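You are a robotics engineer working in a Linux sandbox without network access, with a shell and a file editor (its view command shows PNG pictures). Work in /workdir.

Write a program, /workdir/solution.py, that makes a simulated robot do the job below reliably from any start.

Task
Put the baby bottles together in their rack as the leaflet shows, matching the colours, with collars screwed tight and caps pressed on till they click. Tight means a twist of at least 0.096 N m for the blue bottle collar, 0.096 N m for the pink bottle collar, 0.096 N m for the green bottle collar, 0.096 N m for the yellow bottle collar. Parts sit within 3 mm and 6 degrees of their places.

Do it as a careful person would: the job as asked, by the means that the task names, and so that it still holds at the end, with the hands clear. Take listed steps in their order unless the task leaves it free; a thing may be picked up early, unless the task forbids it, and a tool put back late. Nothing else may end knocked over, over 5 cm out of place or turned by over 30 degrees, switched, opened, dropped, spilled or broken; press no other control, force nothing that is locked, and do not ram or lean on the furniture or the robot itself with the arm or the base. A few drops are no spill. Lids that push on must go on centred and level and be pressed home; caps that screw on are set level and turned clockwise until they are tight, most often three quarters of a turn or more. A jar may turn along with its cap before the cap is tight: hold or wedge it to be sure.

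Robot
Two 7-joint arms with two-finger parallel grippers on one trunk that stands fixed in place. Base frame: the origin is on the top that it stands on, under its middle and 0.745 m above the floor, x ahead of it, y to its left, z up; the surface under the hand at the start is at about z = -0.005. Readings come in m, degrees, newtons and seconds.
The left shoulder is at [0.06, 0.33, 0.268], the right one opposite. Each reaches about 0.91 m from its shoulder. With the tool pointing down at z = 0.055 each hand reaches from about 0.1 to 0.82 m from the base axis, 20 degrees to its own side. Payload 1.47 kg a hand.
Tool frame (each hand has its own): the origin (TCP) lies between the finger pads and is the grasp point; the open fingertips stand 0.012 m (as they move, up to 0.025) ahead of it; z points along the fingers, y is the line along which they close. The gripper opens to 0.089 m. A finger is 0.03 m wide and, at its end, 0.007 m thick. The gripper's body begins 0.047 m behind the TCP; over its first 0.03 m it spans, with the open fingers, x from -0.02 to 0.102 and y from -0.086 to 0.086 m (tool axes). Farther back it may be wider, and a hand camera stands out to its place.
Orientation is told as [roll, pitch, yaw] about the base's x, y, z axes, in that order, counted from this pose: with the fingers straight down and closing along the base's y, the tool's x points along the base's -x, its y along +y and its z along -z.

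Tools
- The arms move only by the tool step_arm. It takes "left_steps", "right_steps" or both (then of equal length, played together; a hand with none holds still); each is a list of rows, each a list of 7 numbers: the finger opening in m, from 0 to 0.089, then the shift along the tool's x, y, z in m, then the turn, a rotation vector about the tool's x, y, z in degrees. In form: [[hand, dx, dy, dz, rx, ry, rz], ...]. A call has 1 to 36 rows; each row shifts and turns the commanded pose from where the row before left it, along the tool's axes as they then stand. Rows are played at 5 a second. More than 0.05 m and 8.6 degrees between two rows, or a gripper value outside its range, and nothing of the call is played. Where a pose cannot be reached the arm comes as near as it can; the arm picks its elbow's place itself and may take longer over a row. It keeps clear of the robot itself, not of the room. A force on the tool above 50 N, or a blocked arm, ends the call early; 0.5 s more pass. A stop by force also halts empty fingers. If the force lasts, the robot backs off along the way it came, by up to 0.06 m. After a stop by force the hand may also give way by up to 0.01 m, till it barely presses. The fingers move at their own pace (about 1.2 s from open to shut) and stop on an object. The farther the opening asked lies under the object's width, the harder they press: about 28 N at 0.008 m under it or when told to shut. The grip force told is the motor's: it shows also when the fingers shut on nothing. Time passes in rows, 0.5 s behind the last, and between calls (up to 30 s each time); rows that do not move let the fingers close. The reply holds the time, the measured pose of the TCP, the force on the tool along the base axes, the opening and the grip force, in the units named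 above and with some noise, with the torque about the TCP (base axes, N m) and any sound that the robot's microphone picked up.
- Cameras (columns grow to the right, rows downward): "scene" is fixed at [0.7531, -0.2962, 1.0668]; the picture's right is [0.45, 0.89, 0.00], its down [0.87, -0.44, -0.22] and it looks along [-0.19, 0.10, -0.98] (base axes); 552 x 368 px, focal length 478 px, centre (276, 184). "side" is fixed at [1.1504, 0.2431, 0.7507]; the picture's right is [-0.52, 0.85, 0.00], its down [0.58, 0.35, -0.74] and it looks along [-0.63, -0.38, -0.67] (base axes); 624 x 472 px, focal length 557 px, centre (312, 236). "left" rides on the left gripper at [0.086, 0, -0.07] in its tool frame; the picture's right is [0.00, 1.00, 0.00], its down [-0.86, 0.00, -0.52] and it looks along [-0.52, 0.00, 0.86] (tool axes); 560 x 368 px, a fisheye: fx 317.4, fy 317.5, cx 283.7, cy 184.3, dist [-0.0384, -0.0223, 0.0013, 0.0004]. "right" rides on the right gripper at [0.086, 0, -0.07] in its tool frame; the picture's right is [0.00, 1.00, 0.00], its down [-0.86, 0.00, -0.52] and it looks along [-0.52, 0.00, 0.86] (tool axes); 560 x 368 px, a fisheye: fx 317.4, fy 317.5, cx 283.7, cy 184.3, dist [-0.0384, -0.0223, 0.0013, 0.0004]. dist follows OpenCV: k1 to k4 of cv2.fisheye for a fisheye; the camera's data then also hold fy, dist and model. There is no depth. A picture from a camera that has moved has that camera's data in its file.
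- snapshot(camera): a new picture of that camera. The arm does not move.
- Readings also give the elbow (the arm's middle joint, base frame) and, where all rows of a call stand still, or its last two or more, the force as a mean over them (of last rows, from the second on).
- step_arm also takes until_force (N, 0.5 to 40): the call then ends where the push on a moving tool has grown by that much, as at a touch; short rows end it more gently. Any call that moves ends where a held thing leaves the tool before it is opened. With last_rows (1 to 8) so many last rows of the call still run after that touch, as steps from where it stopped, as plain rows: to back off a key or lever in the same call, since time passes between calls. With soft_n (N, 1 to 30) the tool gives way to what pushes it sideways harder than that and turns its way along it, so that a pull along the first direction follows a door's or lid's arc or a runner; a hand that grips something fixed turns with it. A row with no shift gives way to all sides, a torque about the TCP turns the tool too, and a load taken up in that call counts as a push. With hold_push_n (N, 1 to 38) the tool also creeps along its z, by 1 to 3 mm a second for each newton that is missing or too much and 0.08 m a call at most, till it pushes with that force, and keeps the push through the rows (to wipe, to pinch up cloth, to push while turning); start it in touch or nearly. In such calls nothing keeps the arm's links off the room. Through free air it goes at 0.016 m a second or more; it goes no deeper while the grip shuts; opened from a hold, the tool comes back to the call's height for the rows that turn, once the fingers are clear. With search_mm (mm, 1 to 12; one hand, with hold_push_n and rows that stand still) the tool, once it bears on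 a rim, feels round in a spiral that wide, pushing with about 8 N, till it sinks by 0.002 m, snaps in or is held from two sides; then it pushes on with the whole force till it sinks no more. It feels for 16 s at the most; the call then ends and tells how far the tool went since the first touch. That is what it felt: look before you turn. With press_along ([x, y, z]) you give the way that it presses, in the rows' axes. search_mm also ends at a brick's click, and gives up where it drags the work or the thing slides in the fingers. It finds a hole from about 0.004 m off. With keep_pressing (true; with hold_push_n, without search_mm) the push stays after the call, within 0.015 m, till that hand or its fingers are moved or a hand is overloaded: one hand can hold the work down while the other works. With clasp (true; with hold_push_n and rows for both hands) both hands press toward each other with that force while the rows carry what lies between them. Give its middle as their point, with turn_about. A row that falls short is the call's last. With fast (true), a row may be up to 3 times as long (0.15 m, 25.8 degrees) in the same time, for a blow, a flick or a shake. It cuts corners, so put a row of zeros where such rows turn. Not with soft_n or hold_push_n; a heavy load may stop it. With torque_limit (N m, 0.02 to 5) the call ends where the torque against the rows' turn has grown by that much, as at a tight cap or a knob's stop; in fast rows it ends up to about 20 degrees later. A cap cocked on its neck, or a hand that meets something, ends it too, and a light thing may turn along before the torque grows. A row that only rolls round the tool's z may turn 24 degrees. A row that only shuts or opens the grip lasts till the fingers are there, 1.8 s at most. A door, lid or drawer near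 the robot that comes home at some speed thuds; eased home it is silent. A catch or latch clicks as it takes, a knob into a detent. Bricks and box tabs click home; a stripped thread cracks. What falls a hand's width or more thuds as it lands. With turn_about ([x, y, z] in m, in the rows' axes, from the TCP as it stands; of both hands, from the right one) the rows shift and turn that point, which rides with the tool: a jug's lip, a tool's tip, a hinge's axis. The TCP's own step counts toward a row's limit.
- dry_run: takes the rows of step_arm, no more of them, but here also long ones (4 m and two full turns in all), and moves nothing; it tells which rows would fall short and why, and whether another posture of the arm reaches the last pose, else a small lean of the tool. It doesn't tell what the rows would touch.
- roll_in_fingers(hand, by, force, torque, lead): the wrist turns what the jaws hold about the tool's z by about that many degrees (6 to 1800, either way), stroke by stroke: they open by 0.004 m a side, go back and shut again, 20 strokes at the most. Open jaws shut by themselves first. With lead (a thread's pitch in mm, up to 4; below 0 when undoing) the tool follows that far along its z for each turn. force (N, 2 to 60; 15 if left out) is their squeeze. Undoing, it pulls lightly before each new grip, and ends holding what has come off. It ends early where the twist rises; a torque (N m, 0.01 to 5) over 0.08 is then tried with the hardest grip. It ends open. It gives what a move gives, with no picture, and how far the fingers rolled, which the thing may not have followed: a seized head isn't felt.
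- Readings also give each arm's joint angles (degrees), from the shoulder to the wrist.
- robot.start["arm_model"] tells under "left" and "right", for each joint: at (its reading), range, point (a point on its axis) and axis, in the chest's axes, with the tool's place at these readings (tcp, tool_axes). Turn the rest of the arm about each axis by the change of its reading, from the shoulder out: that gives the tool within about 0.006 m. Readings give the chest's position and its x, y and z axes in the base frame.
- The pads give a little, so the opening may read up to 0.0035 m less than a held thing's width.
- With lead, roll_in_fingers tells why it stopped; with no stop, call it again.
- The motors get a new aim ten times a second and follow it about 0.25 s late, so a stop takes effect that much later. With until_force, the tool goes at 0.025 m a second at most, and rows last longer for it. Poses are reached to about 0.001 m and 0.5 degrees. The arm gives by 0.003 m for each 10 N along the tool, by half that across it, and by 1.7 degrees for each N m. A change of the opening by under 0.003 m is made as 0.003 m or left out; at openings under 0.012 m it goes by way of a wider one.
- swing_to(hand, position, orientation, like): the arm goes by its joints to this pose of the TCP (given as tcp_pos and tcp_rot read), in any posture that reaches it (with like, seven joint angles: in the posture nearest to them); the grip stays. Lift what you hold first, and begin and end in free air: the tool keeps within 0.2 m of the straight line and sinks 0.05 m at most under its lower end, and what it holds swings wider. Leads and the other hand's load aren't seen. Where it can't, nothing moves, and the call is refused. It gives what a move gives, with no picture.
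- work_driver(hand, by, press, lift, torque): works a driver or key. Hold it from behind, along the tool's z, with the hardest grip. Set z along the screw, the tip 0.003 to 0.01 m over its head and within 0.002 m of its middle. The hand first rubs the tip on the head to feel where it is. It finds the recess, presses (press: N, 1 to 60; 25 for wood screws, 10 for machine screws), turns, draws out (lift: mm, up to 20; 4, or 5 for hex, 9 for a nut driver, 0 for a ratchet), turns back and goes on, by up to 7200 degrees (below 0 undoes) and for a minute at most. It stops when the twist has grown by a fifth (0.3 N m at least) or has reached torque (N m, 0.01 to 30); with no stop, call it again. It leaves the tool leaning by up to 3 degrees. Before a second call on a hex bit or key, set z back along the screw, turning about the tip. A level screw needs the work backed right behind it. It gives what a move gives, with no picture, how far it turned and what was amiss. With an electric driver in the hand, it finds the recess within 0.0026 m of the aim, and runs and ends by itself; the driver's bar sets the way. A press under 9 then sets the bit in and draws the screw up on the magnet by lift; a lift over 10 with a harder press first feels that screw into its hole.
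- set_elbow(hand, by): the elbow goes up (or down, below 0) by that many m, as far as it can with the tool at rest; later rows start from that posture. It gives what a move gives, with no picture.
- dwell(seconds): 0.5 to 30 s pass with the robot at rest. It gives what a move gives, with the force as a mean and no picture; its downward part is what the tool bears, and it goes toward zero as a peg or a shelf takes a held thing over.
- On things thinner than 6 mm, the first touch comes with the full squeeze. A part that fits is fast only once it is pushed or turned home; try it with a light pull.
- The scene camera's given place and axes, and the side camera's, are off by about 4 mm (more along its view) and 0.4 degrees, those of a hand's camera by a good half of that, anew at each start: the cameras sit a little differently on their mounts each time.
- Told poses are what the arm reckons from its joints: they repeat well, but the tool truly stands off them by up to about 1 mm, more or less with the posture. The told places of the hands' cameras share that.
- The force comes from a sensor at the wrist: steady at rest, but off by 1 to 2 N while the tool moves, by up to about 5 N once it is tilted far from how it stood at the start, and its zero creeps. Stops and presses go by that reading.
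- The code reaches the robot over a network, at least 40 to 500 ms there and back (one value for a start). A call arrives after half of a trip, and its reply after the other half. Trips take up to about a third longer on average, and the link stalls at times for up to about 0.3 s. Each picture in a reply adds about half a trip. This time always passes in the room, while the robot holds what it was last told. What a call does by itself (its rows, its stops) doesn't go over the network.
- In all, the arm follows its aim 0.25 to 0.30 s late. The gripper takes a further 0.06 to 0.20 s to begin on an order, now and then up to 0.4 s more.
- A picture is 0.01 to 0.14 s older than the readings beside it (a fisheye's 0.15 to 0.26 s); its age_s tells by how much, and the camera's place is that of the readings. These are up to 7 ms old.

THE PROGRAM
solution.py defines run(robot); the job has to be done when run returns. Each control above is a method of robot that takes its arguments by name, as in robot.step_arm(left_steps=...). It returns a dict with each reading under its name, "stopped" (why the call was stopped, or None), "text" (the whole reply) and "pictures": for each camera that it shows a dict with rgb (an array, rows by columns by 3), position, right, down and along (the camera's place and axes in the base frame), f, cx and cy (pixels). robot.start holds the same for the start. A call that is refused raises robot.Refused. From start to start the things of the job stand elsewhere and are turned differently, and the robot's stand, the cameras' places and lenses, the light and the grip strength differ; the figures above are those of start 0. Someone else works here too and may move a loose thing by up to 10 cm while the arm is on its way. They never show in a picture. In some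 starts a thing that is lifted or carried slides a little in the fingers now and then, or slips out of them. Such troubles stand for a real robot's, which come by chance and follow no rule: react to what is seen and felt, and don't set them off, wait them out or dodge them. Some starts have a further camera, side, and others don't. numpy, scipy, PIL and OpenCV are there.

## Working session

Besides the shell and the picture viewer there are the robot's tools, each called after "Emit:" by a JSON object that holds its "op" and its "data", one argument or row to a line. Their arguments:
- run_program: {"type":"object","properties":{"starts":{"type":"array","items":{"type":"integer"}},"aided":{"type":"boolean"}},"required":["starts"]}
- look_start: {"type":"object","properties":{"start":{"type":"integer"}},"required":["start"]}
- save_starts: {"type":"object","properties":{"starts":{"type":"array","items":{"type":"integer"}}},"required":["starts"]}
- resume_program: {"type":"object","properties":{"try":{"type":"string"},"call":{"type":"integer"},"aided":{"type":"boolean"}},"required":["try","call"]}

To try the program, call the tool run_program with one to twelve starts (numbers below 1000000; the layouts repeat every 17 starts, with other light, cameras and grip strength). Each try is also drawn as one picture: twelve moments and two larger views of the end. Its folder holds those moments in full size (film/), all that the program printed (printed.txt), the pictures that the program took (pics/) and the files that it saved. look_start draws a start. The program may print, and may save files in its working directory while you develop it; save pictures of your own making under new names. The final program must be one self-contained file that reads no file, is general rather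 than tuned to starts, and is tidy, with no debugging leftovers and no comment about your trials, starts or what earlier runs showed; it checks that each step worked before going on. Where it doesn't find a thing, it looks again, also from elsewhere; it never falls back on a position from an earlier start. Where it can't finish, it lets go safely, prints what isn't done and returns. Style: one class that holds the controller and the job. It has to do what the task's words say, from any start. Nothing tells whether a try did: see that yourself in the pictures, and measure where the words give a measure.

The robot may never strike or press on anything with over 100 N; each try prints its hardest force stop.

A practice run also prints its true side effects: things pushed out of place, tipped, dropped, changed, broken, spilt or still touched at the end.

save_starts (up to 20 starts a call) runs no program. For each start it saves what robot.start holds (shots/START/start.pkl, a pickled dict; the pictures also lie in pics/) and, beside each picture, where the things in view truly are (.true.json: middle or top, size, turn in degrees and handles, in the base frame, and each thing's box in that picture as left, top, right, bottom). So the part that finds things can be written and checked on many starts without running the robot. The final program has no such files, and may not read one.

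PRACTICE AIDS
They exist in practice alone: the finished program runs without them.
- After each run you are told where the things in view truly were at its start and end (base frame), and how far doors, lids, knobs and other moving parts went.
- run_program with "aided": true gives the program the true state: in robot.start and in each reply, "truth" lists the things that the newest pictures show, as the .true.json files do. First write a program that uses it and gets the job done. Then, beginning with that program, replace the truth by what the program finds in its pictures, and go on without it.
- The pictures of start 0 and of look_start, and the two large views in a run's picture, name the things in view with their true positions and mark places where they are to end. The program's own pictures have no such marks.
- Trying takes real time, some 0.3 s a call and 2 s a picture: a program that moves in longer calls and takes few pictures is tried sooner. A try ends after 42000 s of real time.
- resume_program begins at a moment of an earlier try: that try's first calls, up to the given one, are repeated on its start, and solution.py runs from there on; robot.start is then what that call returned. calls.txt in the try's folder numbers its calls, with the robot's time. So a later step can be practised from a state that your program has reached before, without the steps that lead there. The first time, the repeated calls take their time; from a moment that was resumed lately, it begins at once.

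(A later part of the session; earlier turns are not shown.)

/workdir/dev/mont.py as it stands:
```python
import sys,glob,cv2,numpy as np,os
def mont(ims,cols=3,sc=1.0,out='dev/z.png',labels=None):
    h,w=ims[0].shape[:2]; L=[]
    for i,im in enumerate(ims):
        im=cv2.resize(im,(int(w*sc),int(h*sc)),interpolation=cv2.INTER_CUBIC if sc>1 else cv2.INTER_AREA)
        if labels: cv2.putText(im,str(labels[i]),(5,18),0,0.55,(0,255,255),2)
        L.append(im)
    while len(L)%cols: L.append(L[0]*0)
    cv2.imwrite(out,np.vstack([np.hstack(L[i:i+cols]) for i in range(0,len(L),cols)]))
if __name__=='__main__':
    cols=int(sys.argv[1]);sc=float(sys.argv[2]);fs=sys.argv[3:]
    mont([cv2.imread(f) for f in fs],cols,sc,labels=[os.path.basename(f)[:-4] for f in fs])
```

```bash
cd /workdir; cat dev/src/a_geo.py dev/src/b_vision.py
```

```text
"""Assembles four baby bottles in their rack: bottles, teats, collars, then caps."""
from collections import Counter
from types import SimpleNamespace as Record

import cv2
import numpy as np
from scipy.spatial.distance import cdist
from scipy.spatial.transform import Rotation

X, Y, Z = np.eye(3)
BASE = Record(place=np.zeros(3), axes=np.eye(3))
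TOOL_DOWN = np.diag([-1.0, 1.0, -1.0])
SIDES = {"left": 1, "right": -1}
OPEN = 0.089
CAMERA_IN_TOOL = np.array([0.086, 0.0, -0.07])

# The rack's holes from the robot's right to its left, as the leaflet shows them.
COLOURS = ("blue", "pink", "green", "yellow")
RACK_OUTLINE = ((-0.036, 0.042), (-0.1575, 0.1575))
RACK_HEIGHT = 0.026
HOLE_PITCH = 0.078
HOLE_RADIUS = 0.026
HOLE_DEPTH = 0.021
MAT_THICKNESS = 0.009

# Outlines of the parts as (radius, height over the foot).
PROFILES = {
    "bottle": np.array([(22.5, 0), (25, 3), (25, 72), (18, 83), (18, 99)]) / 1000,
    "teat": np.array([(12.5, 0), (13, 4.9), (17.75, 4.91), (17.75, 6.2), (13, 6.21), (13, 14), (11.8, 19.3), (9.5, 23.5),
                      (5, 27), (5.5, 36), (4.8, 40), (3, 42)]) / 1000,
    "collar": np.array([(23.1, 0), (23.1, 12.8), (20, 12.81), (20, 19)]) / 1000,
    "cap": np.array([(23, 0), (22.3, 20), (21.3, 30), (18.7, 37.5), (10, 41.7), (1, 42)]) / 1000,
}
BAND = (0.0595, 0.072)
NECK_BORE = 0.0147
COLLAR_BORE = 0.0137


def unit(vectors):
    return vectors / np.maximum(np.linalg.norm(vectors, axis=-1, keepdims=True), 1e-12)


def turn(degrees):
    """The rotation matrix of a rotation vector given in degrees."""
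    return Rotation.from_rotvec(degrees, degrees=True).as_matrix()


def turn_vector(matrix):
    return Rotation.from_matrix(matrix).as_rotvec(degrees=True)


def angle_between(a, b):
    return np.degrees(np.arccos(np.clip(np.sum(unit(a) * unit(b), axis=-1), -1, 1)))


def axes_along(axis):
    """The smallest rotation that takes z to this axis."""
    hinge = np.cross(Z, axis)
    return turn((unit(hinge) if np.linalg.norm(hinge) > 1e-9 else X) * angle_between(Z, axis))


def to_base(frame, points):
    return frame.place + points @ frame.axes.T


def to_local(frame, points):
    return (points - frame.place) @ frame.axes


def changed(record, **fields):
    return Record(**{**vars(record), **fields})


def shifted(pose, shift):
    return changed(pose, place=pose.place + shift)


def absolute(frame, pose):
    return changed(pose, place=to_base(frame, pose.place), axes=frame.axes @ pose.axes)


def relative(frame, pose):
    return changed(pose, place=to_local(frame, pose.place), axes=frame.axes.T @ pose.axes)


def select(poses, index):
    return Record(place=poses.place[index], axes=poses.axes[index])


def tool_axes(yaw, pitch=0.0):
    """The axes of a tool that points down, turned by the yaw; the pitch lifts its camera's side."""
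    return turn(np.multiply.outer(yaw, Z)) @ TOOL_DOWN @ turn(np.multiply.outer(pitch, Y))


def fingertip(opening):
    """How far the fingertips stand ahead of the TCP; they swing on links 55 mm long."""
    return np.sqrt(0.055 ** 2 - (opening / 2 - 0.009) ** 2) - 0.030


def grid(*axes):
    return np.stack(np.meshgrid(*axes, indexing="ij"), axis=-1).reshape(-1, len(axes))


def finger_blocks(opening):
    """Both fingers as boxes in the tool frame, each given by its x, y and z limits."""
    tip, inner = fingertip(opening), opening / 2
    steps = ((0.015, 0.0, 0.007, 0.0, 0.022), (0.016, 0.0, 0.012, 0.020, 0.045), (0.017, 0.004, 0.020, 0.038, 0.085),
             (0.012, 0.018, 0.035, 0.048, 0.085))
    return [((-half, half), sorted((side * (inner + near), side * (inner + far))), (tip - back, tip - front))
            for side in (1, -1) for half, near, far, front, back in steps]


def project(view, points):
    local = to_local(view, points)
    radius = np.maximum(np.hypot(local[..., 0], local[..., 1]), 1e-12)
    angle = np.arctan2(radius, local[..., 2])
    bounded = np.minimum(angle, 1.3)
    bent = angle * np.polyval([*view.distortion[::-1], 1], bounded ** 2)
    return local[..., :2] * (bent / radius)[..., None] * view.focal + view.centre


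def camera_rays(view, pixels):
    """Unit rays through these pixels, in the camera's own axes."""
    flat = (pixels - view.centre) / view.focal
    bent = np.maximum(np.linalg.norm(flat, axis=-1), 1e-12)
    angle = bent
    for _ in range(8):
        angle = bent / np.polyval([*view.distortion[::-1], 1], np.minimum(angle, 1.3) ** 2)
    return np.concatenate([flat * (np.sin(angle) / bent)[..., None], np.cos(angle)[..., None]], axis=-1)


def at_height(view, pixels, height):
    rays = camera_rays(view, pixels) @ view.axes.T
    return view.place + rays * ((height - view.place[2]) / np.minimum(rays[..., 2:], -1e-3))


def sample(image, pixels):
    """Reads an image at a two-dimensional array of pixel positions; outside it is zero."""
    return cv2.remap(image, pixels.astype(np.float32), None, cv2.INTER_LINEAR)


def mount(view, error):
    """Corrects a view's told place by the camera's mounting error (shift in m, turn in degrees)."""
    view.place = view.told_place + view.told_axes @ error[:3]
    view.axes = view.told_axes @ turn(error[3:])


def make_view(picture, hand, tool, opening):
    """A hand camera's picture with its geometry and a mask of what the fingers leave free."""
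    axes = np.array([picture["right"], picture["down"], picture["along"]]).T
    view = Record(hand=hand, told_place=np.array(picture["position"]), told_axes=Rotation.from_matrix(axes).as_matrix(),
                  focal=np.array([picture["f"], picture["fy"]]), centre=np.array([picture["cx"], picture["cy"]]),
                  distortion=list(picture["dist"]), tints={}, white=np.ones(3, np.float32),
                  rgb=cv2.GaussianBlur(np.asarray(picture["rgb"], np.float32), (0, 0), 0.6))
    mount(view, np.zeros(6))
    view.fingers = [to_base(tool, grid(*(np.linspace(*span, 3) for span in block))) for block in finger_blocks(opening)]
    mask_fingers(view, 9)
    return view


def mask_fingers(view, margin):
    free = np.ones(view.rgb.shape[:2], np.uint8)
    for block in view.fingers:
        cv2.fillConvexPoly(free, cv2.convexHull(project(view, block).round().astype(np.int32)), 0)
    view.free = cv2.erode(free, np.ones((2 * margin + 1,) * 2)).astype(np.float32)


TINT, LIGHT, PLAIN = range(3)  # What marks an edge: the part's colour ends, it gets darker, or any change.


def circle(count):
    angles = np.arange(count) * 2 * np.pi / count
    return np.stack([np.cos(angles), np.sin(angles), 0 * angles], axis=-1)


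def edge_set(points, tangents, outward, role):
    """Rows of point, tangent, outward direction and role."""
    return np.concatenate([*np.broadcast_arrays(points, tangents, outward), np.full((len(points), 1), role)], axis=1)


def ring_edges(radius, height, outward, role, keep=slice(None)):
    radial = circle(48)
    return edge_set(radial * radius + Z * height, np.cross(Z, radial), radial * outward[0] + Z * outward[1], role)[keep]


def line_edges(start, end, outward, role, spacing):
    count = max(1, int(np.linalg.norm(end - start) / spacing))
    return edge_set(start + (np.arange(count)[:, None] + 0.5) / count * (end - start), unit(end - start), outward, role)


def inside(kind, points, margin=0.0):
    radii, heights = PROFILES[kind].T
    within = (points[..., 2] > -margin) & (points[..., 2] < heights[-1] + margin)
    return within & (np.hypot(points[..., 0], points[..., 1]) < np.interp(points[..., 2], heights, radii) + margin)


def silhouette(kind, eye):
    """The visible outline of a part as seen from a point, both in the part's own frame."""
    profile = PROFILES[kind]
    steps = np.diff(profile, axis=0)
    normals = np.vstack([(0, -1), unit(steps[:, ::-1] * (1, -1)), (0, 1)])
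    anchors = np.vstack([profile[0], profile])
    levels = np.sum(normals * anchors, axis=1) - normals[:, 1] * eye[2]
    facing = normals[:, :1] * (circle(48) @ eye) > levels[:, None]
    sets = [ring_edges(*corner, normals[i] + normals[i + 1], TINT, facing[i] != facing[i + 1])
            for i, corner in enumerate(profile)]
    for corner, step, normal, level in zip(profile, steps, normals[1:], levels[1:]):
        reach = normal[0] * np.hypot(*eye[:2])
        if abs(level) < reach:
            for angle in np.arctan2(eye[1], eye[0]) + np.arccos(level / reach) * np.array([1, -1]):
                plane = np.array([(np.cos(angle), np.sin(angle), 0), Z])
                sets.append(line_edges(corner @ plane, (corner + step) @ plane, normal @ plane, TINT, 0.003))
    edges = np.concatenate(sets)
    trail = unit(eye - edges[:, :3])[:, None] * np.arange(0.002, 0.05, 0.0015)[:, None]
    edges[inside(kind, edges[:, None, :3] - trail, -0.0002).any(axis=1), 9] = PLAIN
    return edges[~inside(kind, edges[:, None, :3] + trail, -0.0002).any(axis=1)]


def hole_offset(colour):
    return Y * HOLE_PITCH * (COLOURS.index(colour) - 1.5)


def model_edges(kind, eye):
    """The edges that a thing should show to an eye, in the thing's own frame."""
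    if kind == "rack":
        (near, far), (_, end) = RACK_OUTLINE
        sets = [ring_edges(HOLE_RADIUS, 0, (-1, 0), LIGHT) + np.r_[hole_offset(c), np.zeros(7)] for c in COLOURS]
        for side, x in ((-1, near), (1, far)):
            sets.append(line_edges(X * x - Y * 0.14, X * x + Y * 0.14, X * side, LIGHT, 0.008))
            sets.append(line_edges(Y * side * end - X * 0.024, Y * side * end + X * 0.03, Y * side, LIGHT, 0.004))
        return np.concatenate(sets)
    sets = [silhouette(kind, eye)]
    radius, top = PROFILES[kind][-1]
    if kind == "collar" and eye[2] > top:
        sets.append(ring_edges(COLLAR_BORE, top, (-1, 0), PLAIN))
    if kind == "bottle":
        sets[0][:, 9] = PLAIN
        body = PROFILES[kind][:, 0].max()
        front = circle(48) @ eye > body + 0.08 * np.linalg.norm(eye)
        sets += [ring_edges(body, BAND[0], (0, -1), TINT, front), ring_edges(body, BAND[1], (0, 1), TINT, front)]
        if eye[2] > top + 0.2 * np.linalg.norm(eye):
            sets += [ring_edges(radius, top, (1, 0), LIGHT), ring_edges(NECK_BORE, top, (-1, 0), LIGHT)]
    return np.concatenate(sets)


def middle(thing):
    return to_base(thing, Z * PROFILES[thing.kind][-1, 1] / 2) if thing.kind in PROFILES else thing.place


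def hidden_by(things, eye, points):
    """Which points lie behind one of these parts, as seen from the eye."""
    hidden = np.zeros(len(points), bool)
    rays = unit(eye - points)
    for thing in things:
        nearest = np.sum((middle(thing) - points) * rays, axis=1)
        close = np.linalg.norm(points + rays * nearest[:, None] - middle(thing), axis=1) < 0.06
        depths = np.maximum(nearest[close, None] + np.arange(-0.055, 0.056, 0.005), 0.004)
        trail = points[close, None] + rays[close, None] * depths[..., None]
        hidden[close] |= inside(thing.kind, to_local(thing, trail), 0.001).any(axis=1)
    return hidden


def match_edges(thing, view, reach, others):
    """Looks across each of the thing's edges, up to `reach` pixels away, for that edge in the picture."""
    edges = model_edges(thing.kind, to_local(thing, view.place))
    squash = getattr(thing, "squash", np.eye(3))
    points = to_base(thing, edges[:, :3] @ squash)
    pixels = project(view, points)
    usable = (sample(view.free, pixels[None])[0] > 0.99) & ~hidden_by(others, view.place, points)
    if usable.sum() < 8:
        return None
    edges, points, pixels = edges[usable], points[usable], pixels[usable]
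    tangents, roles = edges[:, 3:6] @ squash @ thing.axes.T, edges[:, 9]
    across = unit((project(view, points + 1e-4 * tangents) - pixels)[:, ::-1] * (1, -1))
    outward = project(view, points + 1e-4 * edges[:, 6:9] @ thing.axes.T) - pixels
    across *= np.where(np.sum(outward * across, axis=1) < 0, -1, 1)[:, None]
    offsets = np.arange(-2 * reach - 4, 2 * reach + 5) / 2
    lines = pixels[:, None] + offsets[:, None] * across[:, None]
    rgb = cv2.remap(view.rgb, lines.astype(np.float32), None, cv2.INTER_CUBIC, borderMode=cv2.BORDER_REPLICATE)
    change = rgb[:, 2:-6] - rgb[:, 6:-2]
    strength = np.where(roles[:, None] == LIGHT, np.maximum(change @ (1.0, 0.5, 0.2), 0), np.linalg.norm(change, axis=2))
    ending = np.ones_like(strength)
    if (roles == TINT).any():
        level = sample(tint(view, thing.colour), lines[roles == TINT])
        ending[roles == TINT] = np.clip(level[:, :-8] - level[:, 8:], 0, 1)
    free = sample(view.free, lines)
    offsets = offsets[4:-4]
    response = strength * np.clip(3 * ending, 0.05, 1) * free[:, 2:-6] * free[:, 6:-2]
    best = 1 + np.argmax((np.sqrt(response) * np.exp(-0.5 * (offsets / reach) ** 2))[:, 1:-1], axis=1)
    before, peak, after = (response[np.arange(len(best)), best + step] for step in (-1, 0, 1))
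    found = offsets[best] + np.clip(0.25 * (after - before) / np.maximum(2 * peak - before - after, 1e-3), -0.5, 0.5)
    rays = camera_rays(view, pixels + found[:, None] * across) @ view.axes.T
    trust = np.clip(peak / 12 - 0.2, 0, 1) * np.where(roles == PLAIN, min(0.5, 1.5 / reach), 1)
    return Record(points=points, planes=unit(np.cross(rays, tangents)), trust=trust, roles=roles, found=found,
                  ending=ending[:, 2 * reach], view=view)


def solve_edges(jacobian, misses, trust, spread, moved, scale):
    """One robust least-squares step; `spread` holds each parameter near the value that it had at first."""
    step = np.zeros(len(spread))
    for width in (2 * scale, scale, scale):
        weights = trust / (1 + ((misses + jacobian @ step) / width) ** 2)
        normal = jacobian.T @ (weights[:, None] * jacobian) + np.diag(spread ** -2.0)
        step = -np.linalg.solve(normal, jacobian.T @ (weights * misses) + moved / spread ** 2)
    return step


def edge_equations(match, pivot):
    """Each edge's miss in pixels, and how it changes with the thing's pose and with the camera's mounting."""
    view = match.view
    sight = match.points - view.place
    planes = match.planes * view.focal[0] / np.linalg.norm(sight, axis=1, keepdims=True)
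    pose = np.hstack([planes, np.radians(np.cross(match.points - pivot, planes))])
    mounting = -np.hstack([planes @ view.axes, np.radians(np.cross(sight, planes)) @ view.axes])
    return np.sum(sight * planes, axis=1), pose, mounting, match.trust


def fit(thing, views, spread, reaches=(8, 5, 3, 2, 2), others=(), axes=np.eye(3), mounting=None):
    """Moves a thing's model until its edges lie on those in the views, and scores the result from 0 to 1.

    `spread` tells how far it may shift (m) along and turn (degrees) about these axes. A `mounting` error
    that is given is fitted too, in place.
    """
    thing = changed(thing, score=0.0)
    spread = np.maximum(np.r_[spread, np.repeat([0.003, 0.3], 3) * (mounting is not None)], 1e-7)
    moved = np.zeros(12)
    for reach in reaches:
        matches = [match for view in views if (match := match_edges(thing, view, reach, others))]
        if not matches:
            return thing
        pivot = middle(thing)
        misses, pose, camera, trust = map(np.concatenate, zip(*(edge_equations(m, pivot) for m in matches)))
        jacobian = np.hstack([pose[:, :3] @ axes, pose[:, 3:] @ axes, camera])
        step = solve_edges(jacobian, misses, trust, spread, moved, reach / 3)
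        moved += step
        rotation = turn(axes @ step[3:6])
        thing.place = pivot + axes @ step[:3] + rotation @ (thing.place - pivot)
        thing.axes = rotation @ thing.axes
        if mounting is not None:
            mounting += step[6:]
            for view in views:
                mount(view, mounting)
    thing.score = likeness(matches)
    return thing


def likeness(matches):
    """The share of a model's edges that the pictures bear out."""
    roles, found, trust, ending = (np.concatenate([getattr(match, name) for match in matches])
                                   for name in ("roles", "found", "trust", "ending"))
    weights = np.choose(roles.astype(int), (1.0, 0.5, 0.25))
    borne = np.exp(-(found / 1.3) ** 4) * np.clip(3 * trust, 0, 1) * np.clip(2.5 * ending, 0, 1)
    return float(np.sum(weights * borne) / (weights.sum() + 5))


def seen_from_above(views, maps, xs, ys, height, frame=BASE):
    """The mean of these per-view maps over a level grid."""
    points = to_base(frame, grid(xs, ys, [height])).reshape(len(xs), len(ys), 3)
    total, count = 0, 0
    for view, image in zip(views, maps):
        values = sample(np.dstack([image * view.free, view.free]), project(view, points))
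        total, count = total + values[..., 0], count + values[..., 1]
    return total / (count + 0.05)


def find_rack(views, height):
    """Finds the rack roughly, as a bar of its size that interrupts the teal mat."""
    xs, ys, span = np.arange(0.2, 0.9, 0.003), np.arange(-0.6, 0.6, 0.003), np.arange(-60, 61) * 0.003
    teal = [np.clip(20 * (v.rgb @ np.float32([-2, 1, 1])) / (v.rgb.sum(axis=2) + 30) + 0.5, -1, 1) for v in views]
    mat = seen_from_above(views, teal, xs, ys, height)
    limits, best = np.array(RACK_OUTLINE), []
    for yaw in range(-60, 61, 2):
        local = grid(span, span) @ turn(Z * yaw)[:2, :2]
        gap = np.maximum(limits[:, 0] - local, local - limits[:, 1]).max(axis=1).reshape(len(span), -1)
        rim, border = (gap < 0) & (gap > -0.01), (gap > 0) & (gap < 0.012)
        scores = cv2.filter2D(mat, -1, np.float32(border / border.sum() - rim / rim.sum()))
        row, column = np.unravel_index(scores.argmax(), scores.shape)
        best.append((scores.max(), xs[row], ys[column], yaw))
    _, x, y, yaw = max(best)
    return Record(kind="rack", place=np.array([x, y, height]), axes=turn(Z * yaw))
```

```bash
cd /workdir; cat dev/src/c_find.py dev/src/d_arm.py; cat dev/shim.py; cat dev/build.sh dev/lg.sh dev/ed.py
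```

```text
# After white balance: the hues over which a colour fades in and out, and the saturations over which it fades in.
HUES = {"pink": ((-62, -48, -8, 6), (0.10, 0.24)), "green": ((82, 98, 148, 164), (0.13, 0.28)),
        "blue": ((198, 207, 228, 242), (0.16, 0.36)), "yellow": ((36, 41, 62, 76), (0.26, 0.50)),
        "tan": ((28, 34, 48, 62), (0.12, 0.44)), "teal": ((155, 168, 200, 210), (0.05, 0.2))}


def tint(view, colour):
    """How much each pixel has this colour, from 0 to 1."""
    if colour not in view.tints:
        hue, saturation, value = cv2.split(cv2.cvtColor(view.rgb / view.white, cv2.COLOR_RGB2HSV))
        hues, saturations = HUES[colour]
        view.tints[colour] = np.float32(np.interp((hue + 90) % 360 - 90, hues, (0, 1, 1, 0))
                                        * np.interp(saturation * value / (value + 6), saturations, (0, 1)))
    return view.tints[colour]


def white_of(rack, views):
    """The camera's colour cast, read from the rack's white top."""
    points = to_base(rack, grid((-0.028, 0, 0.03), (-HOLE_PITCH, 0, HOLE_PITCH), [0]))[None]
    colours = np.concatenate([sample(v.rgb * v.free[..., None], project(v, points))[0] for v in views])
    colours = colours[colours.min(axis=1) > 60]
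    colours = colours[colours.max(axis=1) <= max(245, np.percentile(colours.max(axis=1), 20))]
    return np.median(colours / colours.mean(axis=1, keepdims=True), axis=0)


def surface(thing):
    """Points spread over a part's outside."""
    radii, heights = PROFILES[thing.kind].T
    levels = np.union1d(heights, np.arange(0, heights[-1], 0.008))
    rings = np.interp(levels, heights, radii)[:, None, None] * circle(24) + levels[:, None, None] * Z
    return to_base(thing, rings.reshape(-1, 3))


def colour_spots(views, colour, area, height, radii, taken, count):
    """The places at this height where the views best agree on a ring or disc of the colour."""
    cell = 0.004
    xs, ys = (np.arange(*span, cell) for span in area)
    level = seen_from_above(views, [tint(view, colour) for view in views], xs, ys, height)
    distance = np.linalg.norm(grid(*[np.arange(-12, 13) * cell] * 2), axis=1).reshape(25, 25)
    shape, around = (distance >= radii[0]) & (distance <= radii[1]), np.abs(distance - radii[1] - 0.012) < 0.005
    scores = cv2.filter2D(level, -1, np.float32(shape / shape.sum() - around / around.sum())).ravel()
    places, spots = grid(xs, ys, [height]), []
    for place in taken:
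        scores[np.linalg.norm(places[:, :2] - place[:2], axis=1) < 0.028] = 0
    while len(spots) < count and scores.max() > 0.05:
        spots.append(places[scores.argmax()])
        scores[np.linalg.norm(places - spots[-1], axis=1) < 0.025] = 0
    return spots


# Where each part shows most of its colour: the height over its foot, and the inner and outer radius there.
COLOURED = {"bottle": (0.063, 0.021, 0.028), "teat": (0.010, 0, 0.016), "collar": (0.013, 0.014, 0.024),
            "cap": (0.021, 0, 0.021)}
SURE, LIKELY = 0.7, 0.45
SLIDING = (0.005, 0.005, 0, 0, 0, 0)


def refit(guess, views, others):
    """Fits a part from a rough guess, in the nearest views that show it."""
    spot = middle(guess)
    showing = [view for view in views if sample(view.free, project(view, spot)[None, None]) > 0.5]
    nearest = sorted(showing, key=lambda view: np.linalg.norm(view.place - spot))[:6]
    near = [other for other in others if np.linalg.norm(other.place - spot) < 0.2]
    part = fit(guess, nearest, (0.01, 0.01, 0.004, 10, 10, 10), (12, 8, 5, 3), near)
    if part.score > 0.15:
        part = fit(part, nearest, (0.01, 0.01, 0.004, 10, 10, 10), (5, 3, 2, 2), near)
    return part


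def search(seat, views, mat, loose, placed, guesses):
    """The best match for the part that belongs on this seat, wherever and however it lies; None if none is likely."""
    kind, colour = seat.kind, seat.colour
    height, *radii = COLOURED[kind]
    rivals = loose + [other for other in placed if other.kind == kind]
    taken = [to_base(other, Z * COLOURED[other.kind][0]) for other in rivals]
    area, level = mat.place[:2, None] + ((-0.36, 0.4), (-0.52, 0.52)), mat.place[2]

    def trial(place, axis):
        part = refit(Record(kind=kind, colour=colour, place=place, axes=axes_along(axis)), views, loose + placed)
        lowest = surface(part)[:, 2].min()
        resting = -0.016 < lowest - level < RACK_HEIGHT + 0.006
        perched = abs(lowest - seat.place[2] - 0.005) < 0.02 and abs(to_local(mat, middle(part))[0]) < 0.04
        apart = all(np.linalg.norm(middle(part) - middle(other)) > 0.024 for other in (rivals if perched else loose + placed))
        return changed(part, score=part.score * (resting or perched) * apart)

    def batches():
        for guess in guesses:
            yield [trial(guess.place, guess.axes[:, 2])]
        leaning, fallen = list(turn(circle(6) * 40) @ Z), [*circle(10), -Z]
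        for spot_height, shape, axes in ((level + height - 0.003, radii, [Z]),
                                         (level + (0.036 if kind == "bottle" else 0.016), (0, 0.012), fallen),
                                         (level + height * 0.9, (0, 0.014), leaning),
                                         (seat.place[2] + height + 0.005, (0, 0.014), [Z] + leaning + fallen)):
            for spot in colour_spots(views, colour, area, spot_height, shape, taken, 4):
                spot = spot - Z * 0.014 * (kind == "bottle" and axes is fallen)
                yield [trial(spot - height * axis, axis) for axis in axes]

    best = Record(score=0)
    for batch in batches():
        best = max(best, *batch, key=lambda part: part.score)
        if best.score > SURE:
            break
    return best if best.score > LIKELY else None


# The leaflet's coloured discs and caps: how far each lies across the sheet from its middle, and up the sheet.
LEAFLET_MARKS = {"blue": ((0.074, 0.069), (-0.073, 0.109)), "pink": ((0.108, 0.069), (-0.042, 0.102)),
                 "green": ((0.142, 0.069), (-0.011, 0.095)), "yellow": ((0.176, 0.069), (0.021, 0.087))}
SHEET_AXES = np.array([Y, turn(Y * -28) @ Z])


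def find_leaflet(views, rack):
    """Points spread over the leaflet, which leans behind the rack and is found by its coloured marks."""
    table = rack.place[2] - RACK_HEIGHT - MAT_THICKNESS
    places = to_base(rack, grid(np.arange(-0.28, -0.05, 0.003), np.arange(-0.15, 0.15, 0.003), [table - rack.place[2]]))
    turns = rack.axes @ turn(np.outer(np.arange(-20, 21), Z))
    scores = 0
    for colour, marks in LEAFLET_MARKS.items():
        maps = [np.dstack([cv2.GaussianBlur(tint(v, colour), (0, 0), 3) * v.free, v.free]) for v in views]
        for mark in marks @ SHEET_AXES:
            seen = sum(sample(image, project(v, places[:, None] + turns @ mark)) for v, image in zip(views, maps))
            scores = scores + seen[..., 0] / (seen[..., 1] + 0.3)
    place, yaw = np.unravel_index(scores.argmax(), scores.shape)
    sheet = grid(np.linspace(-0.214, 0.214, 37), np.linspace(0, 0.305, 31)) @ SHEET_AXES
    return to_base(Record(place=places[place], axes=turns[yaw]), sheet)


def find_mat(views, rack):
    """The mat, which lies square under the rack, with its limits along the rack's x and y."""
    mat = Record(place=rack.place - Z * RACK_HEIGHT, axes=rack.axes)
    spans = np.arange(-0.25, 0.35, 0.002), np.arange(-0.55, 0.55, 0.002)
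    teal = seen_from_above(views, [tint(view, "teal") for view in views], *spans, 0, mat) > 0.5
    mat.limits = np.array([span[share > share.max() / 3][[0, -1]] for span, share in zip(spans, (teal.sum(1), teal.sum(0)))])
    return mat


def floor_height(mat, points, margin=0.0):
    """The height of the mat, taken as wider by the margin, or else of the table under these points."""
    local = to_local(mat, points)[..., :2]
    beside = np.maximum(mat.limits[:, 0] - local, local - mat.limits[:, 1]).max(axis=-1) > margin
    return mat.place[2] - MAT_THICKNESS * beside


def settle(part, views, mat, others):
    """Rests a part on what is under it: upright, if the views bear that out as well as its fitted tilt."""
    views = sorted(views, key=lambda view: np.linalg.norm(view.place - part.place))[:6]
    for _ in range(2):
        points = surface(part)
        gap = np.min(points[:, 2] - floor_height(mat, points, -0.004))
        if abs(gap) > 0.007:
            return part
        part = fit(shifted(part, -Z * gap), views, (0.005, 0.005, 0, 3, 3, 3), (4, 2, 2), others)
    if angle_between(part.axes[:, 2], Z) > 16:
        return part
    foot = np.append(middle(part)[:2], floor_height(mat, middle(part)))
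    upright = fit(changed(part, place=foot, axes=np.eye(3)), views, SLIDING, (4, 2, 2), others)
    levels = floor_height(mat, upright.place + circle(16) * (PROFILES[part.kind][:, 0].max() - 0.003))
    return upright if upright.score > (0.92 if np.ptp(levels) else 0.75) * part.score else part


def arm_pose(arm, angles):
    """The tool's poses and the joints' points and axes, for rows of joint angles."""
    axes, shift, joints, hinges = np.tile(np.eye(3), (len(angles), 1, 1)), arm.chest, [], []
    for point, axis, change in zip(arm.point, unit(arm.axis), (angles - arm.at).T):
        joints.append(shift + axes @ point)
        hinges.append(axes @ axis)
        axes = axes @ turn(np.outer(change, axis))
        shift = joints[-1] - axes @ point
    return Record(place=shift + axes @ arm.tcp, axes=axes @ arm.tool_axes.T,
                  joints=np.stack(joints, axis=1), hinges=np.stack(hinges, axis=1))


# Joint angles between which the arm works well, with its elbow up and clear of its limits.
EASY_ANGLES = np.array([(-120, 120), (-60, 95), (-100, 1), (38, 174), (-125, 125), (-70, 150), (-165, 165)])


def joint_angles(arm, poses):
    """The joint angles for rows of tool poses, and which of the poses they reach.

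    The third joint turns only by what the shoulder may not.
    """
    offsets = poses.place - arm.shoulder
    angles = np.tile([0.0, 10, 0, 100, 0, 70, 0], (len(offsets), 1))
    angles[:, 0] = -arm.side * np.degrees(np.arctan2(offsets[:, 1], offsets[:, 0]))
    for _ in range(25):
        heading = angles[:, 0] + angles[:, 2]
        angles[:, 0], angles[:, 2] = np.maximum(heading, arm.least_turn), np.minimum(heading - arm.least_turn, 0)
        now = arm_pose(arm, angles)
        miss = np.hstack([poses.place - now.place, 0.3 * (poses.axes - now.axes)[:, :, 2]])
        jacobian = np.dstack([np.cross(now.hinges, now.place[:, None] - now.joints),
                              0.3 * np.cross(now.hinges, now.axes[:, None, :, 2])])
        jacobian[heading < arm.least_turn, 0] = jacobian[heading >= arm.least_turn, 2] = jacobian[:, 6] = 0
        step = np.linalg.solve(jacobian @ jacobian.swapaxes(1, 2) + 1e-4 * np.eye(7), jacobian @ miss[..., None])[..., 0]
        angles += np.degrees(step) / np.maximum(np.abs(step).max(axis=1, keepdims=True) / 0.3, 1)
    angles[:, 6] = np.sum(turn_vector(poses.axes @ now.axes.swapaxes(1, 2)) * now.hinges[:, 6], axis=1)
    easy = ((angles > EASY_ANGLES[:, 0]) & (angles < EASY_ANGLES[:, 1])).all(axis=1)
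    own_side = np.minimum(arm.side * now.place[:, 1], arm.side * now.joints[:, 5, 1]) > -0.22
    return angles, easy & own_side & (np.linalg.norm(miss, axis=1) < 0.001)


def arm_balls(arm, poses):
    """Balls that cover the arm's links, the shoulder's housing first: their middles for each pose, and their radii."""
    shoulder, elbow, wrist = poses.joints[:, [1, 3, 5]].swapaxes(0, 1)
    inward = -arm.side * poses.hinges[:, 1]
    middles = [shoulder + 0.08 * inward, (2 * shoulder + elbow) / 3 + 0.05 * inward, (elbow + wrist) / 2,
               (elbow + 3 * wrist) / 4, wrist]
    return np.stack(middles, axis=1), np.array([0.05, 0.055, 0.085, 0.075, 0.085])


def least_turn(arm, leaflet):
    """How far the shoulder may turn outward before its housing sweeps into the leaflet."""
    turns = np.arange(-90, 41)
    middles, radii = arm_balls(arm, arm_pose(arm, np.outer(turns, np.eye(7)[0])))
    return turns[cdist(middles[:, 0], leaflet).min(axis=1) < radii[0] + 0.02].max(initial=turns[0])


# The palm, the wrist, the box at the palm's back, the camera's stalk and the camera, each with a margin.
HAND_BLOCKS = [((-0.041, 0.041), (-0.058, 0.058), (-0.150, -0.066)), ((-0.048, 0.048), (-0.048, 0.048), (-0.290, -0.150)),
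               ((-0.064, -0.03), (-0.025, 0.025), (-0.128, -0.078)), ((0.03, 0.09), (-0.012, 0.012), (-0.108, -0.072)),
               ((0.066, 0.117), (-0.020, 0.020), (-0.106, -0.057))]


def hand_blocks(opening):
    links = ((-0.02, 0.02), (-opening / 2 - 0.042, opening / 2 + 0.042), (-0.09, -0.047))
    return np.array([*finger_blocks(opening), links, *HAND_BLOCKS])


COLUMN_RADIUS = 0.065
AMPLE = 0.018  # Room in m beyond which more makes no difference.


def block_room(poses, blocks, points):
    """How near these points come to blocks that ride on the tool through rows of poses."""
    low, high = blocks[..., 0], blocks[..., 1]
    local = (points - poses.place[:, None]) @ poses.axes
    local = local[((local > low.min(axis=0) - AMPLE) & (local < high.max(axis=0) + AMPLE)).all(axis=-1), None]
    return np.linalg.norm(local - np.clip(local, low, high), axis=-1).min(initial=AMPLE)


def floor_room(poses, blocks, mat):
    """How far the blocks stay above the mat and the table, for each of the poses."""
    corners = poses.place[:, None] + np.vstack([grid(*block) for block in blocks]) @ poses.axes.swapaxes(1, 2)
    return (corners[..., 2] - floor_height(mat, corners, 0.003)).min(axis=1)


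def link_room(arm, angles, points):
    """How near the arm's links come to those of the points that are not on its own column."""
    middles, radii = arm_balls(arm, arm_pose(arm, angles))
    points = points[np.linalg.norm((points - arm.shoulder)[:, :2], axis=1) > COLUMN_RADIUS + 0.001]
    return (cdist(middles.reshape(-1, 3), points).min(axis=1).reshape(-1, len(radii)) - radii).min()


# The ways to hold each part: the pads' place over its foot and its distance from the pads' edges, the part's width
# there, the opening that grips it, and whether it can be put in its place when held so.
GRIPS = {"bottle": [Record(height=0.062, inset=0.011, width=0.050, squeeze=0.040, fits=True)],
         "teat": [Record(height=0.0140, inset=0.005, width=0.026, squeeze=0.015, fits=True),
                  Record(height=0.0055, inset=0.005, width=0.036, squeeze=0.026, fits=False)],
         "collar": [Record(height=0.0085, inset=0.005, width=0.047, squeeze=0.035, fits=True)],
         "cap": [Record(height=0.018, inset=0.008, width=0.046, squeeze=0.038, fits=True)]}
SLACK = 0.022  # By so much the fingers open wider than the part.


def grasps(part, grip, mat):
    """Tool poses that take a part by its sides, their lean from its axis, and how awkward each is."""
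    spins, leans, corners = grid(np.arange(0, 360, 15), np.arange(-180, 180, 7.5), (0, -1, 1)).T
    axes = part.axes @ tool_axes(spins, leans)
    pads = np.outer(corners * (0.015 - grip.inset), X) + Z * (fingertip(grip.width) - grip.inset)
    poses = Record(place=to_base(part, Z * grip.height) - np.einsum("nij,nj->ni", axes, pads), axes=axes)
    lifts = np.maximum(0.0015 - floor_room(poses, finger_blocks(grip.width) + finger_blocks(grip.width + SLACK), mat), 0)
    poses = shifted(poses, np.outer(lifts, Z))
    slants = angle_between(axes[:, :, 2], -Z)
    costs = np.abs(leans) + 1.5 * np.maximum(slants - 45, 0) + 30 * np.abs(axes[:, 2, 1]) + 4 * np.abs(corners) + 5000 * lifts
    usable = (slants < 62) & (lifts < 0.003)
    blocks, own = hand_blocks(grip.width + 0.003), surface(part)
    usable[usable] = [block_room(select(poses, [i]), blocks, own) > 0.001 for i in np.flatnonzero(usable)]
    return select(poses, usable), np.abs(leans[usable]), costs[usable]


def holding(held, target, axes):
    """The tool's pose, near these axes, that stands the held part upright with its foot on the target."""
    axes = axes_along(axes @ held.axes[:, 2]).T @ axes
    return Record(place=target - axes @ held.place, axes=axes)


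# ---------------------------------------------------------------- development shim
import pickle as _pk, sys as _sys, time as _tm, traceback as _tb
np.set_printoptions(precision=4, suppress=True, linewidth=250)
_fit, _Base = fit, BottleAssembly
_D = Record(log=None, truth=None, shots=[], job=None, n=0, fits=[], states={})
def _log(*a): print(*a, file=_D.log, flush=True)
def _stack():
    f, names = _sys._getframe(2), []
    while f:
        if 'self' in f.f_locals and f.f_locals['self'] is _D.job and f.f_code.co_name not in ('call', 'play', 'run', 'attempt', 'assemble', 'bring') and names[-1:] != [f.f_code.co_name]: names.append(f.f_code.co_name)
        f = f.f_back
    return '.'.join(names[::-1])
def _true(p):
    T = _D.truth
    T = (T['things'] if isinstance(T, dict) else T) or []
    L = [t for t in T if t['name'].split()[-1] == p.kind and (p.kind == 'teat' or t['name'].startswith(p.colour))]
    return min(L, key=lambda t: np.linalg.norm(middle(p) - t['centre']), default=None)
def _desc(p):
    s = f"{p.kind} {getattr(p, 'colour', '')} {middle(p)} tilt {angle_between(p.axes[:, 2], Z):.1f} score {getattr(p, 'score', 0):.2f}"
    if p.kind == 'rack': return s + f' yaw {turn_vector(p.axes)[2]:.2f}'
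    t = _true(p)
    return s + (f" ERR {np.round((middle(p) - t['centre']) * 1000, 1)} truetilt {t['tilt']} yaw {t['yaw']}" if t else '')
def fit(thing, views, *a, **k):
    p = _fit(thing, views, *a, **k); who = _sys._getframe(1).f_code.co_name
    if who in ('follow', 'see_held', 'see_rack', 'take_aim', 'examine', 'prepare'): _log('    fit', who, _desc(p))
    return p
class BottleAssembly(_Base):
    def call(s, control, **k):
        where = _stack()
        try: return super().call(control, **k)
        finally:
            L, h = s.readings, s.hand; _D.n += 1
            extra = [l for l in L['text'].split('\n') if not l.startswith(('left_', 'right_', 'chest', 'time', 'stops so', 'stopped in', 'left joints a', 'right joints a'))]
            if any('leant' in l or 'thud' in l or 'crack' in l for l in extra): print('!!', L['time'], where, extra)
            if control != 'dwell' or extra:
                _log(_D.n, f"t{L['time']}", where, h[0], L[h + '_tcp_pos'], L[h + '_tcp_rot'], 'F', L[h + '_contact_force'], 'Tz', L[h + '_torque'][2], 'w', L[h + '_width'], L[h + '_gripper_force'], 'q', np.round(L[h + '_joint angles']).astype(int).tolist(), L['stopped'] or '', extra or '')
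    def look(s):
        robot = s.robot
        class Spy:
            def __getattr__(_, n): return getattr(robot, n)
            def snapshot(_, **k):
                r = robot.snapshot(**k); _D.truth = r.get('truth'); _D.n += 1; return r
        s.robot = Spy()
        try: v = super().look()
        finally: s.robot = robot
        _D.shots.append(dict(n=_D.n, where=_stack(), view={k: np.copy(x) if k == 'white' else x for k, x in vars(v).items() if k not in ('rgb', 'free', 'tints')}, tool=s.tool, held=s.held, rack=s.rack, mat=s.mat, parts=s.parts(), truth=_D.truth, job=getattr(s, 'job', None)))
        return v
    def attempt(s, kind, colour):
        s.job = (kind, colour); _log('=====', kind, colour, 'call', _D.n)
        _D.states[_D.n] = _pk.dumps({k: x for k, x in vars(s).items() if k not in ('robot', 'readings')})
        return super().attempt(kind, colour)
    def assemble(s, kind, colour):
        try: return super().assemble(kind, colour)
        except RuntimeError as e: _log('MISHAP', e); raise
    def find_parts(s, views):
        r = super().find_parts(views); _log('SURVEY', r, _desc(s.rack), [(a.mounting, a.least_turn) for a in s.arms.values()])
        for p in s.loose: _log('    ', _desc(p))
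        return r
    def pick(s, plan):
        _log('PLAN', plan.hand, _desc(plan.part), f'lean {angle_between(plan.part.axes[:, 2], -plan.pose.axes[:, 2]):.0f} cost {plan.cost:.0f} room {plan.room:.4f} direct {plan.direct}')
        return super().pick(plan)
    def follow(s, *a):
        p = super().follow(*a); _log('    => follow', _desc(p)); return p
def run(robot):
    _D.log = open('log.txt', 'w'); t0 = _tm.time()
    try:
        if 'arm_model' in robot.start: _D.job = BottleAssembly(robot)
        else:
            name, n = open('/workdir/dev/resume.txt').read().split(); _D.job = j = BottleAssembly.__new__(BottleAssembly); _D.n = int(n)
            vars(j).update(_pk.loads(_pk.load(open(f'/workdir/runs/{name}/meta.pkl', 'rb'))['states'][int(n)])); j.robot, j.readings, j.prepare = robot, robot.start, lambda: None
        _D.job.run()
    except Exception: print(_tb.format_exc()[-900:]); _log(_tb.format_exc())
    finally:
        _pk.dump(dict(shots=_D.shots, states=_D.states), open('meta.pkl', 'wb')); print(f'[{_tm.time() - t0:.0f}s real, cpu {_tm.process_time():.0f}]')
cd /workdir; cat dev/src/*.py > solution.py; [ "$1" = final ] || cat dev/shim.py >> solution.py; python -m py_compile solution.py; wc -l solution.py
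# lg.sh run "kind colour" nth [regex]
awk -v k="===== $2" -v m=$3 '/^=====/{on=0} index($0,k)==1{n++; if(n==m)on=1} on' /workdir/runs/$1/log.txt | grep -E "${4:-.}" | grep -v -E "survey|^     |SURVEY" | sed -E 's/stopped in row/ST/; s/\((right|left) hand\)//; s/ q \[[^]]*\]//; s/the force on the tool/F/; s/; the commanded pose.*//; s/, / /g; s/  +/ /g; s/0\.([0-9]{2})/.\1/g; s/ t[0-9.]+ / /' | cut -c1-${W:-170}
def sub(f,*pairs):
    import glob
    p=glob.glob(f'/workdir/dev/src/{f}*.py')[0] if len(f)==1 else '/workdir/dev/'+f;s=open(p).read()
    for a,b in zip(pairs[::2],pairs[1::2]):
        assert s.count(a)==1,(s.count(a),a[:80]);s=s.replace(a,b)
    open(p,'w').write(s)
def redef(f,text):
    """Replaces each function or method given in text (appends after the previous one if new)."""
    import glob,re
    p=glob.glob(f'/workdir/dev/src/{f}*.py')[0];s=open(p).read();text=text.strip('\n');ind=text[:len(text)-len(text.lstrip())];end=len(s.rstrip('\n'))
    for d in re.split(r'\n+(?='+ind+'def )',text):
        name=re.match(r'\s*def (\w+)',d)[1];m=re.search(r'^'+ind+'def '+name+r'\(.*(?:\n+'+ind+r' .*)*',s,re.M)
        if m: s=s[:m.start()]+d+s[m.end():];end=m.start()+len(d)
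        else: d=('\n\n' if ind else '\n\n\n')+d;s=s[:end]+d+s[end:];end+=len(d)
    open(p,'w').write(s)
```

```bash
cd /workdir; cat dev/ld.py; cat dev/t_held.py; cat dev/t_plan.py; ls dev runs
```

```text
import pickle,sys,glob,numpy as np,cv2
sys.path.insert(0,'/workdir/dev')
from mont import mont
for f in sorted(glob.glob('/workdir/dev/src/*.py')): exec(compile(open(f).read(),f,'exec'))
np.set_printoptions(precision=4,suppress=True,linewidth=180)
def things(p):
    T=p['truth']; return T['things'] if isinstance(T,dict) else T
def toolpose(p):
    h=p['cam'];r=p['read']; return np.array(r[h+'_tcp_pos']),Rotation.from_euler('xyz',r[h+'_tcp_rot'],degrees=True).as_matrix()@TOOL_DOWN
def canvas(v,k=2): return cv2.resize((255*(np.clip(v.rgb[:,:,::-1],0,255)/255.)**0.75).astype(np.uint8),None,fx=k,fy=k,interpolation=cv2.INTER_CUBIC)
def dots(im,uv,col=(0,0,255),k=2,r=1):
    for u in uv.reshape(-1,2): cv2.circle(im,(int(round((u[0]*k+(k-1)/2)*8)),int(round((u[1]*k+(k-1)/2)*8))),r*8,col,-1,cv2.LINE_AA,3)
def mkview(p):
    h=p['cam'];t,R=toolpose(p); v=make_view(p,h,Record(place=t,axes=R),p['read'][h+'_width']); v.tag=p['tag']; v.truth=things(p) if p.get('truth') else None; v.tool=Record(place=t,axes=R); return v
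def load_survey(d):
    S=[p for p in pickle.load(open(d+'/shots.pkl','rb')) if p['cam'] in SIDES]
    V=[mkview(p) for p in S]
    rack=fit(find_rack(V[:1],0.03),V[:1],[.02,.02,.02,0,0,5],(10,6,4,2,2)); s0=rack.score; racks={};M={}
    for h in SIDES:
        m=M[h]=np.zeros(6);W=[v for v in V if v.hand==h]
        racks[h]=fit(rack,W,[.02,.02,.02,0,0,5],(14,10,7,5,3,2,2,2),mounting=m)
        for v in W: mask_fingers(v,2)
    T={}
    for v in V:
        for t in v.truth:
            if not any(k[0]==t['name'] and np.linalg.norm(np.array(k[1])-t['centre'])<0.02 for k in T): T[(t['name'],tuple(t['centre']))]=t
    return V,racks,M,list(T.values()),s0
def kindcol(t):
    w=t['name'].split(); return w[-1],('tan' if w[-1]=='teat' else w[0])
def prep(d):
    V,R,M,T,s0=load_survey(d)
    for h in SIDES:
        W=[v for v in V if v.hand==h];w=white_of(R[h],W)
        for v in W: v.white=w
    return V,R,T
def compare(p,T):
    L=[t for t in T if kindcol(t)==(p.kind,p.colour)]
    if not L: return None,np.zeros(3)+9,0
    t=min(L,key=lambda t:np.linalg.norm(middle(p)-t['centre']));return t,(middle(p)-t['centre'])*1000,angle_between(p.axes[:,2],Z)-t['tilt']
def draw(im,v,p,k=2,others=()):
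    e=model_edges(p.kind,to_local(p,v.place))
    for r,c in ((0,(0,0,255)),(1,(255,0,0)),(2,(0,255,255))): dots(im,project(v,to_base(p,e[e[:,9]==r,:3])),c,k)
def crop(v,c,parts=(),col=None,r=36,k=4):
    im=canvas(v,k)
    if col: im=cv2.cvtColor(cv2.resize((tint(v,col)*255).astype(np.uint8),None,fx=k,fy=k),cv2.COLOR_GRAY2BGR)
    for p in parts: draw(im,v,p,k)
    u=project(v,np.array(c))*k; return cv2.getRectSubPix(im,(2*r*k,2*r*k),(int(u[0]),int(u[1])))
def near(V,c,n): 
    c=np.array(c); return sorted([v for v in V if sample(v.free,project(v,c)[None,None])>.5],key=lambda v:np.linalg.norm(v.place-c))[:n]
def arms_of(s): return {h:Record(chest=np.array(s['chest position']),**{k:np.array(v) for k,v in s['arm_model'][h].items()}) for h in SIDES}
def start_of(i): return pickle.load(open(f'/workdir/shots/{i}/start.pkl','rb'))
def fixedview(p):
    v=make_view({**p,'fy':p['f'],'dist':[1/3,2/15,17/315,62/2835]},'fixed',Record(place=np.array([0,0,-50.]),axes=np.eye(3)),0.05);v.free[:]=1;return v
def boxes(im,v,T,B,k=1,col=(0,0,255)):
    for b in B:
        u=project(v,to_base(T,grid(*b)))*k
        for a in range(8):
            for d in (1,2,4):
                if not a&d: cv2.line(im,tuple(u[a].round().astype(int)),tuple(u[a|d].round().astype(int)),col,1)
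def shots_of(run):
    S=pickle.load(open(f'/workdir/runs/{run}/meta.pkl','rb'))['shots'];F=sorted([f for f in glob.glob(f'/workdir/runs/{run}/pics/*.png') if '/000_' not in f],key=lambda f:int(f.split('/')[-1].split('_')[0]))[-len(S):]
    return [Record(**s,file=f,run=run) for s,f in zip(S,F)]
def view_of(s):
    v=Record(**s.view,tints={},rgb=cv2.GaussianBlur(np.float32(cv2.imread(s.file)[:,:,::-1]),(0,0),0.6));mask_fingers(v,3);return v
def truth_of(s): return things(dict(truth=s.truth))
exec(open('dev/ld.py').read())
rng=np.random.default_rng(0)
R={}
for run in sys.argv[1:]:
  for s in shots_of(run):
    if s.held and s.where.endswith('take_aim'):
        p=absolute(s.tool,s.held);t,e,a=compare(p,truth_of(s))
        if np.linalg.norm(e)>2 or abs(a)>1.5: continue
        v=view_of(s);w=2*np.abs(to_local(s.tool,v.fingers[0])[:,1]).min();y=s.held.axes[1];p.squash=np.eye(3)-(1-min(w/s.held.grip.width,1))*np.outer(y,y);A=s.tool.axes
        def err(q): return [*((middle(q)-middle(p))@A*1000),np.degrees(np.cross(p.axes[:,2],q.axes[:,2])@A[:,1]),q.score]
        k=fit(p,[v],(.002,.001,0,0,0,0),(8,5,3,2,2),axes=A);f=fit(p,[v],(.005,.001,.005,0,8,0),(8,5,3,2,2),axes=A)
        R.setdefault(p.kind,[]).append(err(k)[::4]+err(f))
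for k,r in R.items(): print(k);print(np.round(r,2))
exec(open('dev/ld.py').read())
import time
from multiprocessing import Pool
cv2.setNumThreads(1)
LAY=pickle.load(open('dev/layouts.pkl','rb'))
def one(st,only=False):
    s=start_of(st);j=BottleAssembly(Record(start=s));L=LAY[st];j.rack=L['rack'];j.leaflet=L['leaflet'];t0=time.time()
    j.rack.place[2]=RACK_HEIGHT+max(t['foot_top_z'][0] for t in L['truth'] if t['tilt']==0)
    j.mat=Record(place=j.rack.place-Z*RACK_HEIGHT,axes=j.rack.axes,limits=np.array([[-.09,.186],[-.357,.357]]))
    for a in j.arms.values(): a.least_turn=least_turn(a,j.leaflet)
    for t in L['truth']:
        k,c=kindcol(t);l=to_local(j.mat,np.array(t['centre']));d=np.abs(j.mat.limits-l[:2,None]);i,sg=np.unravel_index(d.argmin(),(2,2));out=j.mat.axes[:,i]*(2*sg-1) if t['tilt']<45 else -j.mat.axes[:,0]
        ax=np.cos(np.radians(t['tilt']))*Z+np.sin(np.radians(t['tilt']))*out;j.loose.append(Record(kind=k,colour=c,place=t['centre']-ax*PROFILES[k][-1,1]/2,axes=axes_along(ax)))
    if only: return j
    o=f'{st} least {[int(a.least_turn) for a in j.arms.values()]}'
    for k in PROFILES:
        for c in COLOURS:
            try:
                for it in range(4):
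                    p=j.plan_grasp(k,c);j.hand=p.hand;j.loose=[q for q in j.loose if q is not p.part];j.held=changed(relative(p.pose,p.part),grip=p.grip)
                    lean=angle_between(p.part.axes[:,2],-p.pose.axes[:,2]);w=j.plan_seating(k,c) if p.direct else None
                    if lean>16 or p.room<.008 or not w: o+=f' | {c[0]}{k[:3]} L{lean:.0f} r{p.room*1000:.0f}'
                    if w: break
                    w=j.plan_aside(j.seat(k,c).place);q=absolute(w.pose,j.held);tl=angle_between(q.axes[:,2],Z);o+=f' {"NOSEAT " if p.direct else ""}aside t{tl:.0f} r{w.room*1000:.0f}';j.loose.append(q);j.held=None
                j.placed.add((k,c))
            except RuntimeError as e: o+=f' | {c} {k} FAIL {e}'
            j.held=None
    return o+f' [{time.time()-t0:.0f}s]'
if __name__=='__main__':
    for o in Pool(2).imap(one,map(int,sys.argv[1:]) if sys.argv[1:] else range(17)): print(o,flush=True)
dev:
a.py
b.py
build.sh
c.py
cam0.py
d.py
ed.py
layouts.pkl
ld.py
lg.sh
lib0.py
m_scene0.png
m_scene1.png
m_side0.png
m_side1.png
mont.py
shim.py
src
t_body.py
t_col.py
t_dbg.py
t_find.py
t_held.py
t_lay.py
t_leaf.py
t_leaf2.py
t_lm.py
t_lm2.py
t_plan.py
t_prof.py
t_rack0.py
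z.png
z2.png

runs:
002_start4
003_start0
004_start0
005_start0
006_start0
007_start0
008_start0
009_start0
010_start0
011_start0
012_start0
013_start0
013_start4
013_start6
014_start0
014_start1
014_start2
014_start3
014_start4
014_start5
014_start6
014_start7
014_start8
015_start0
```

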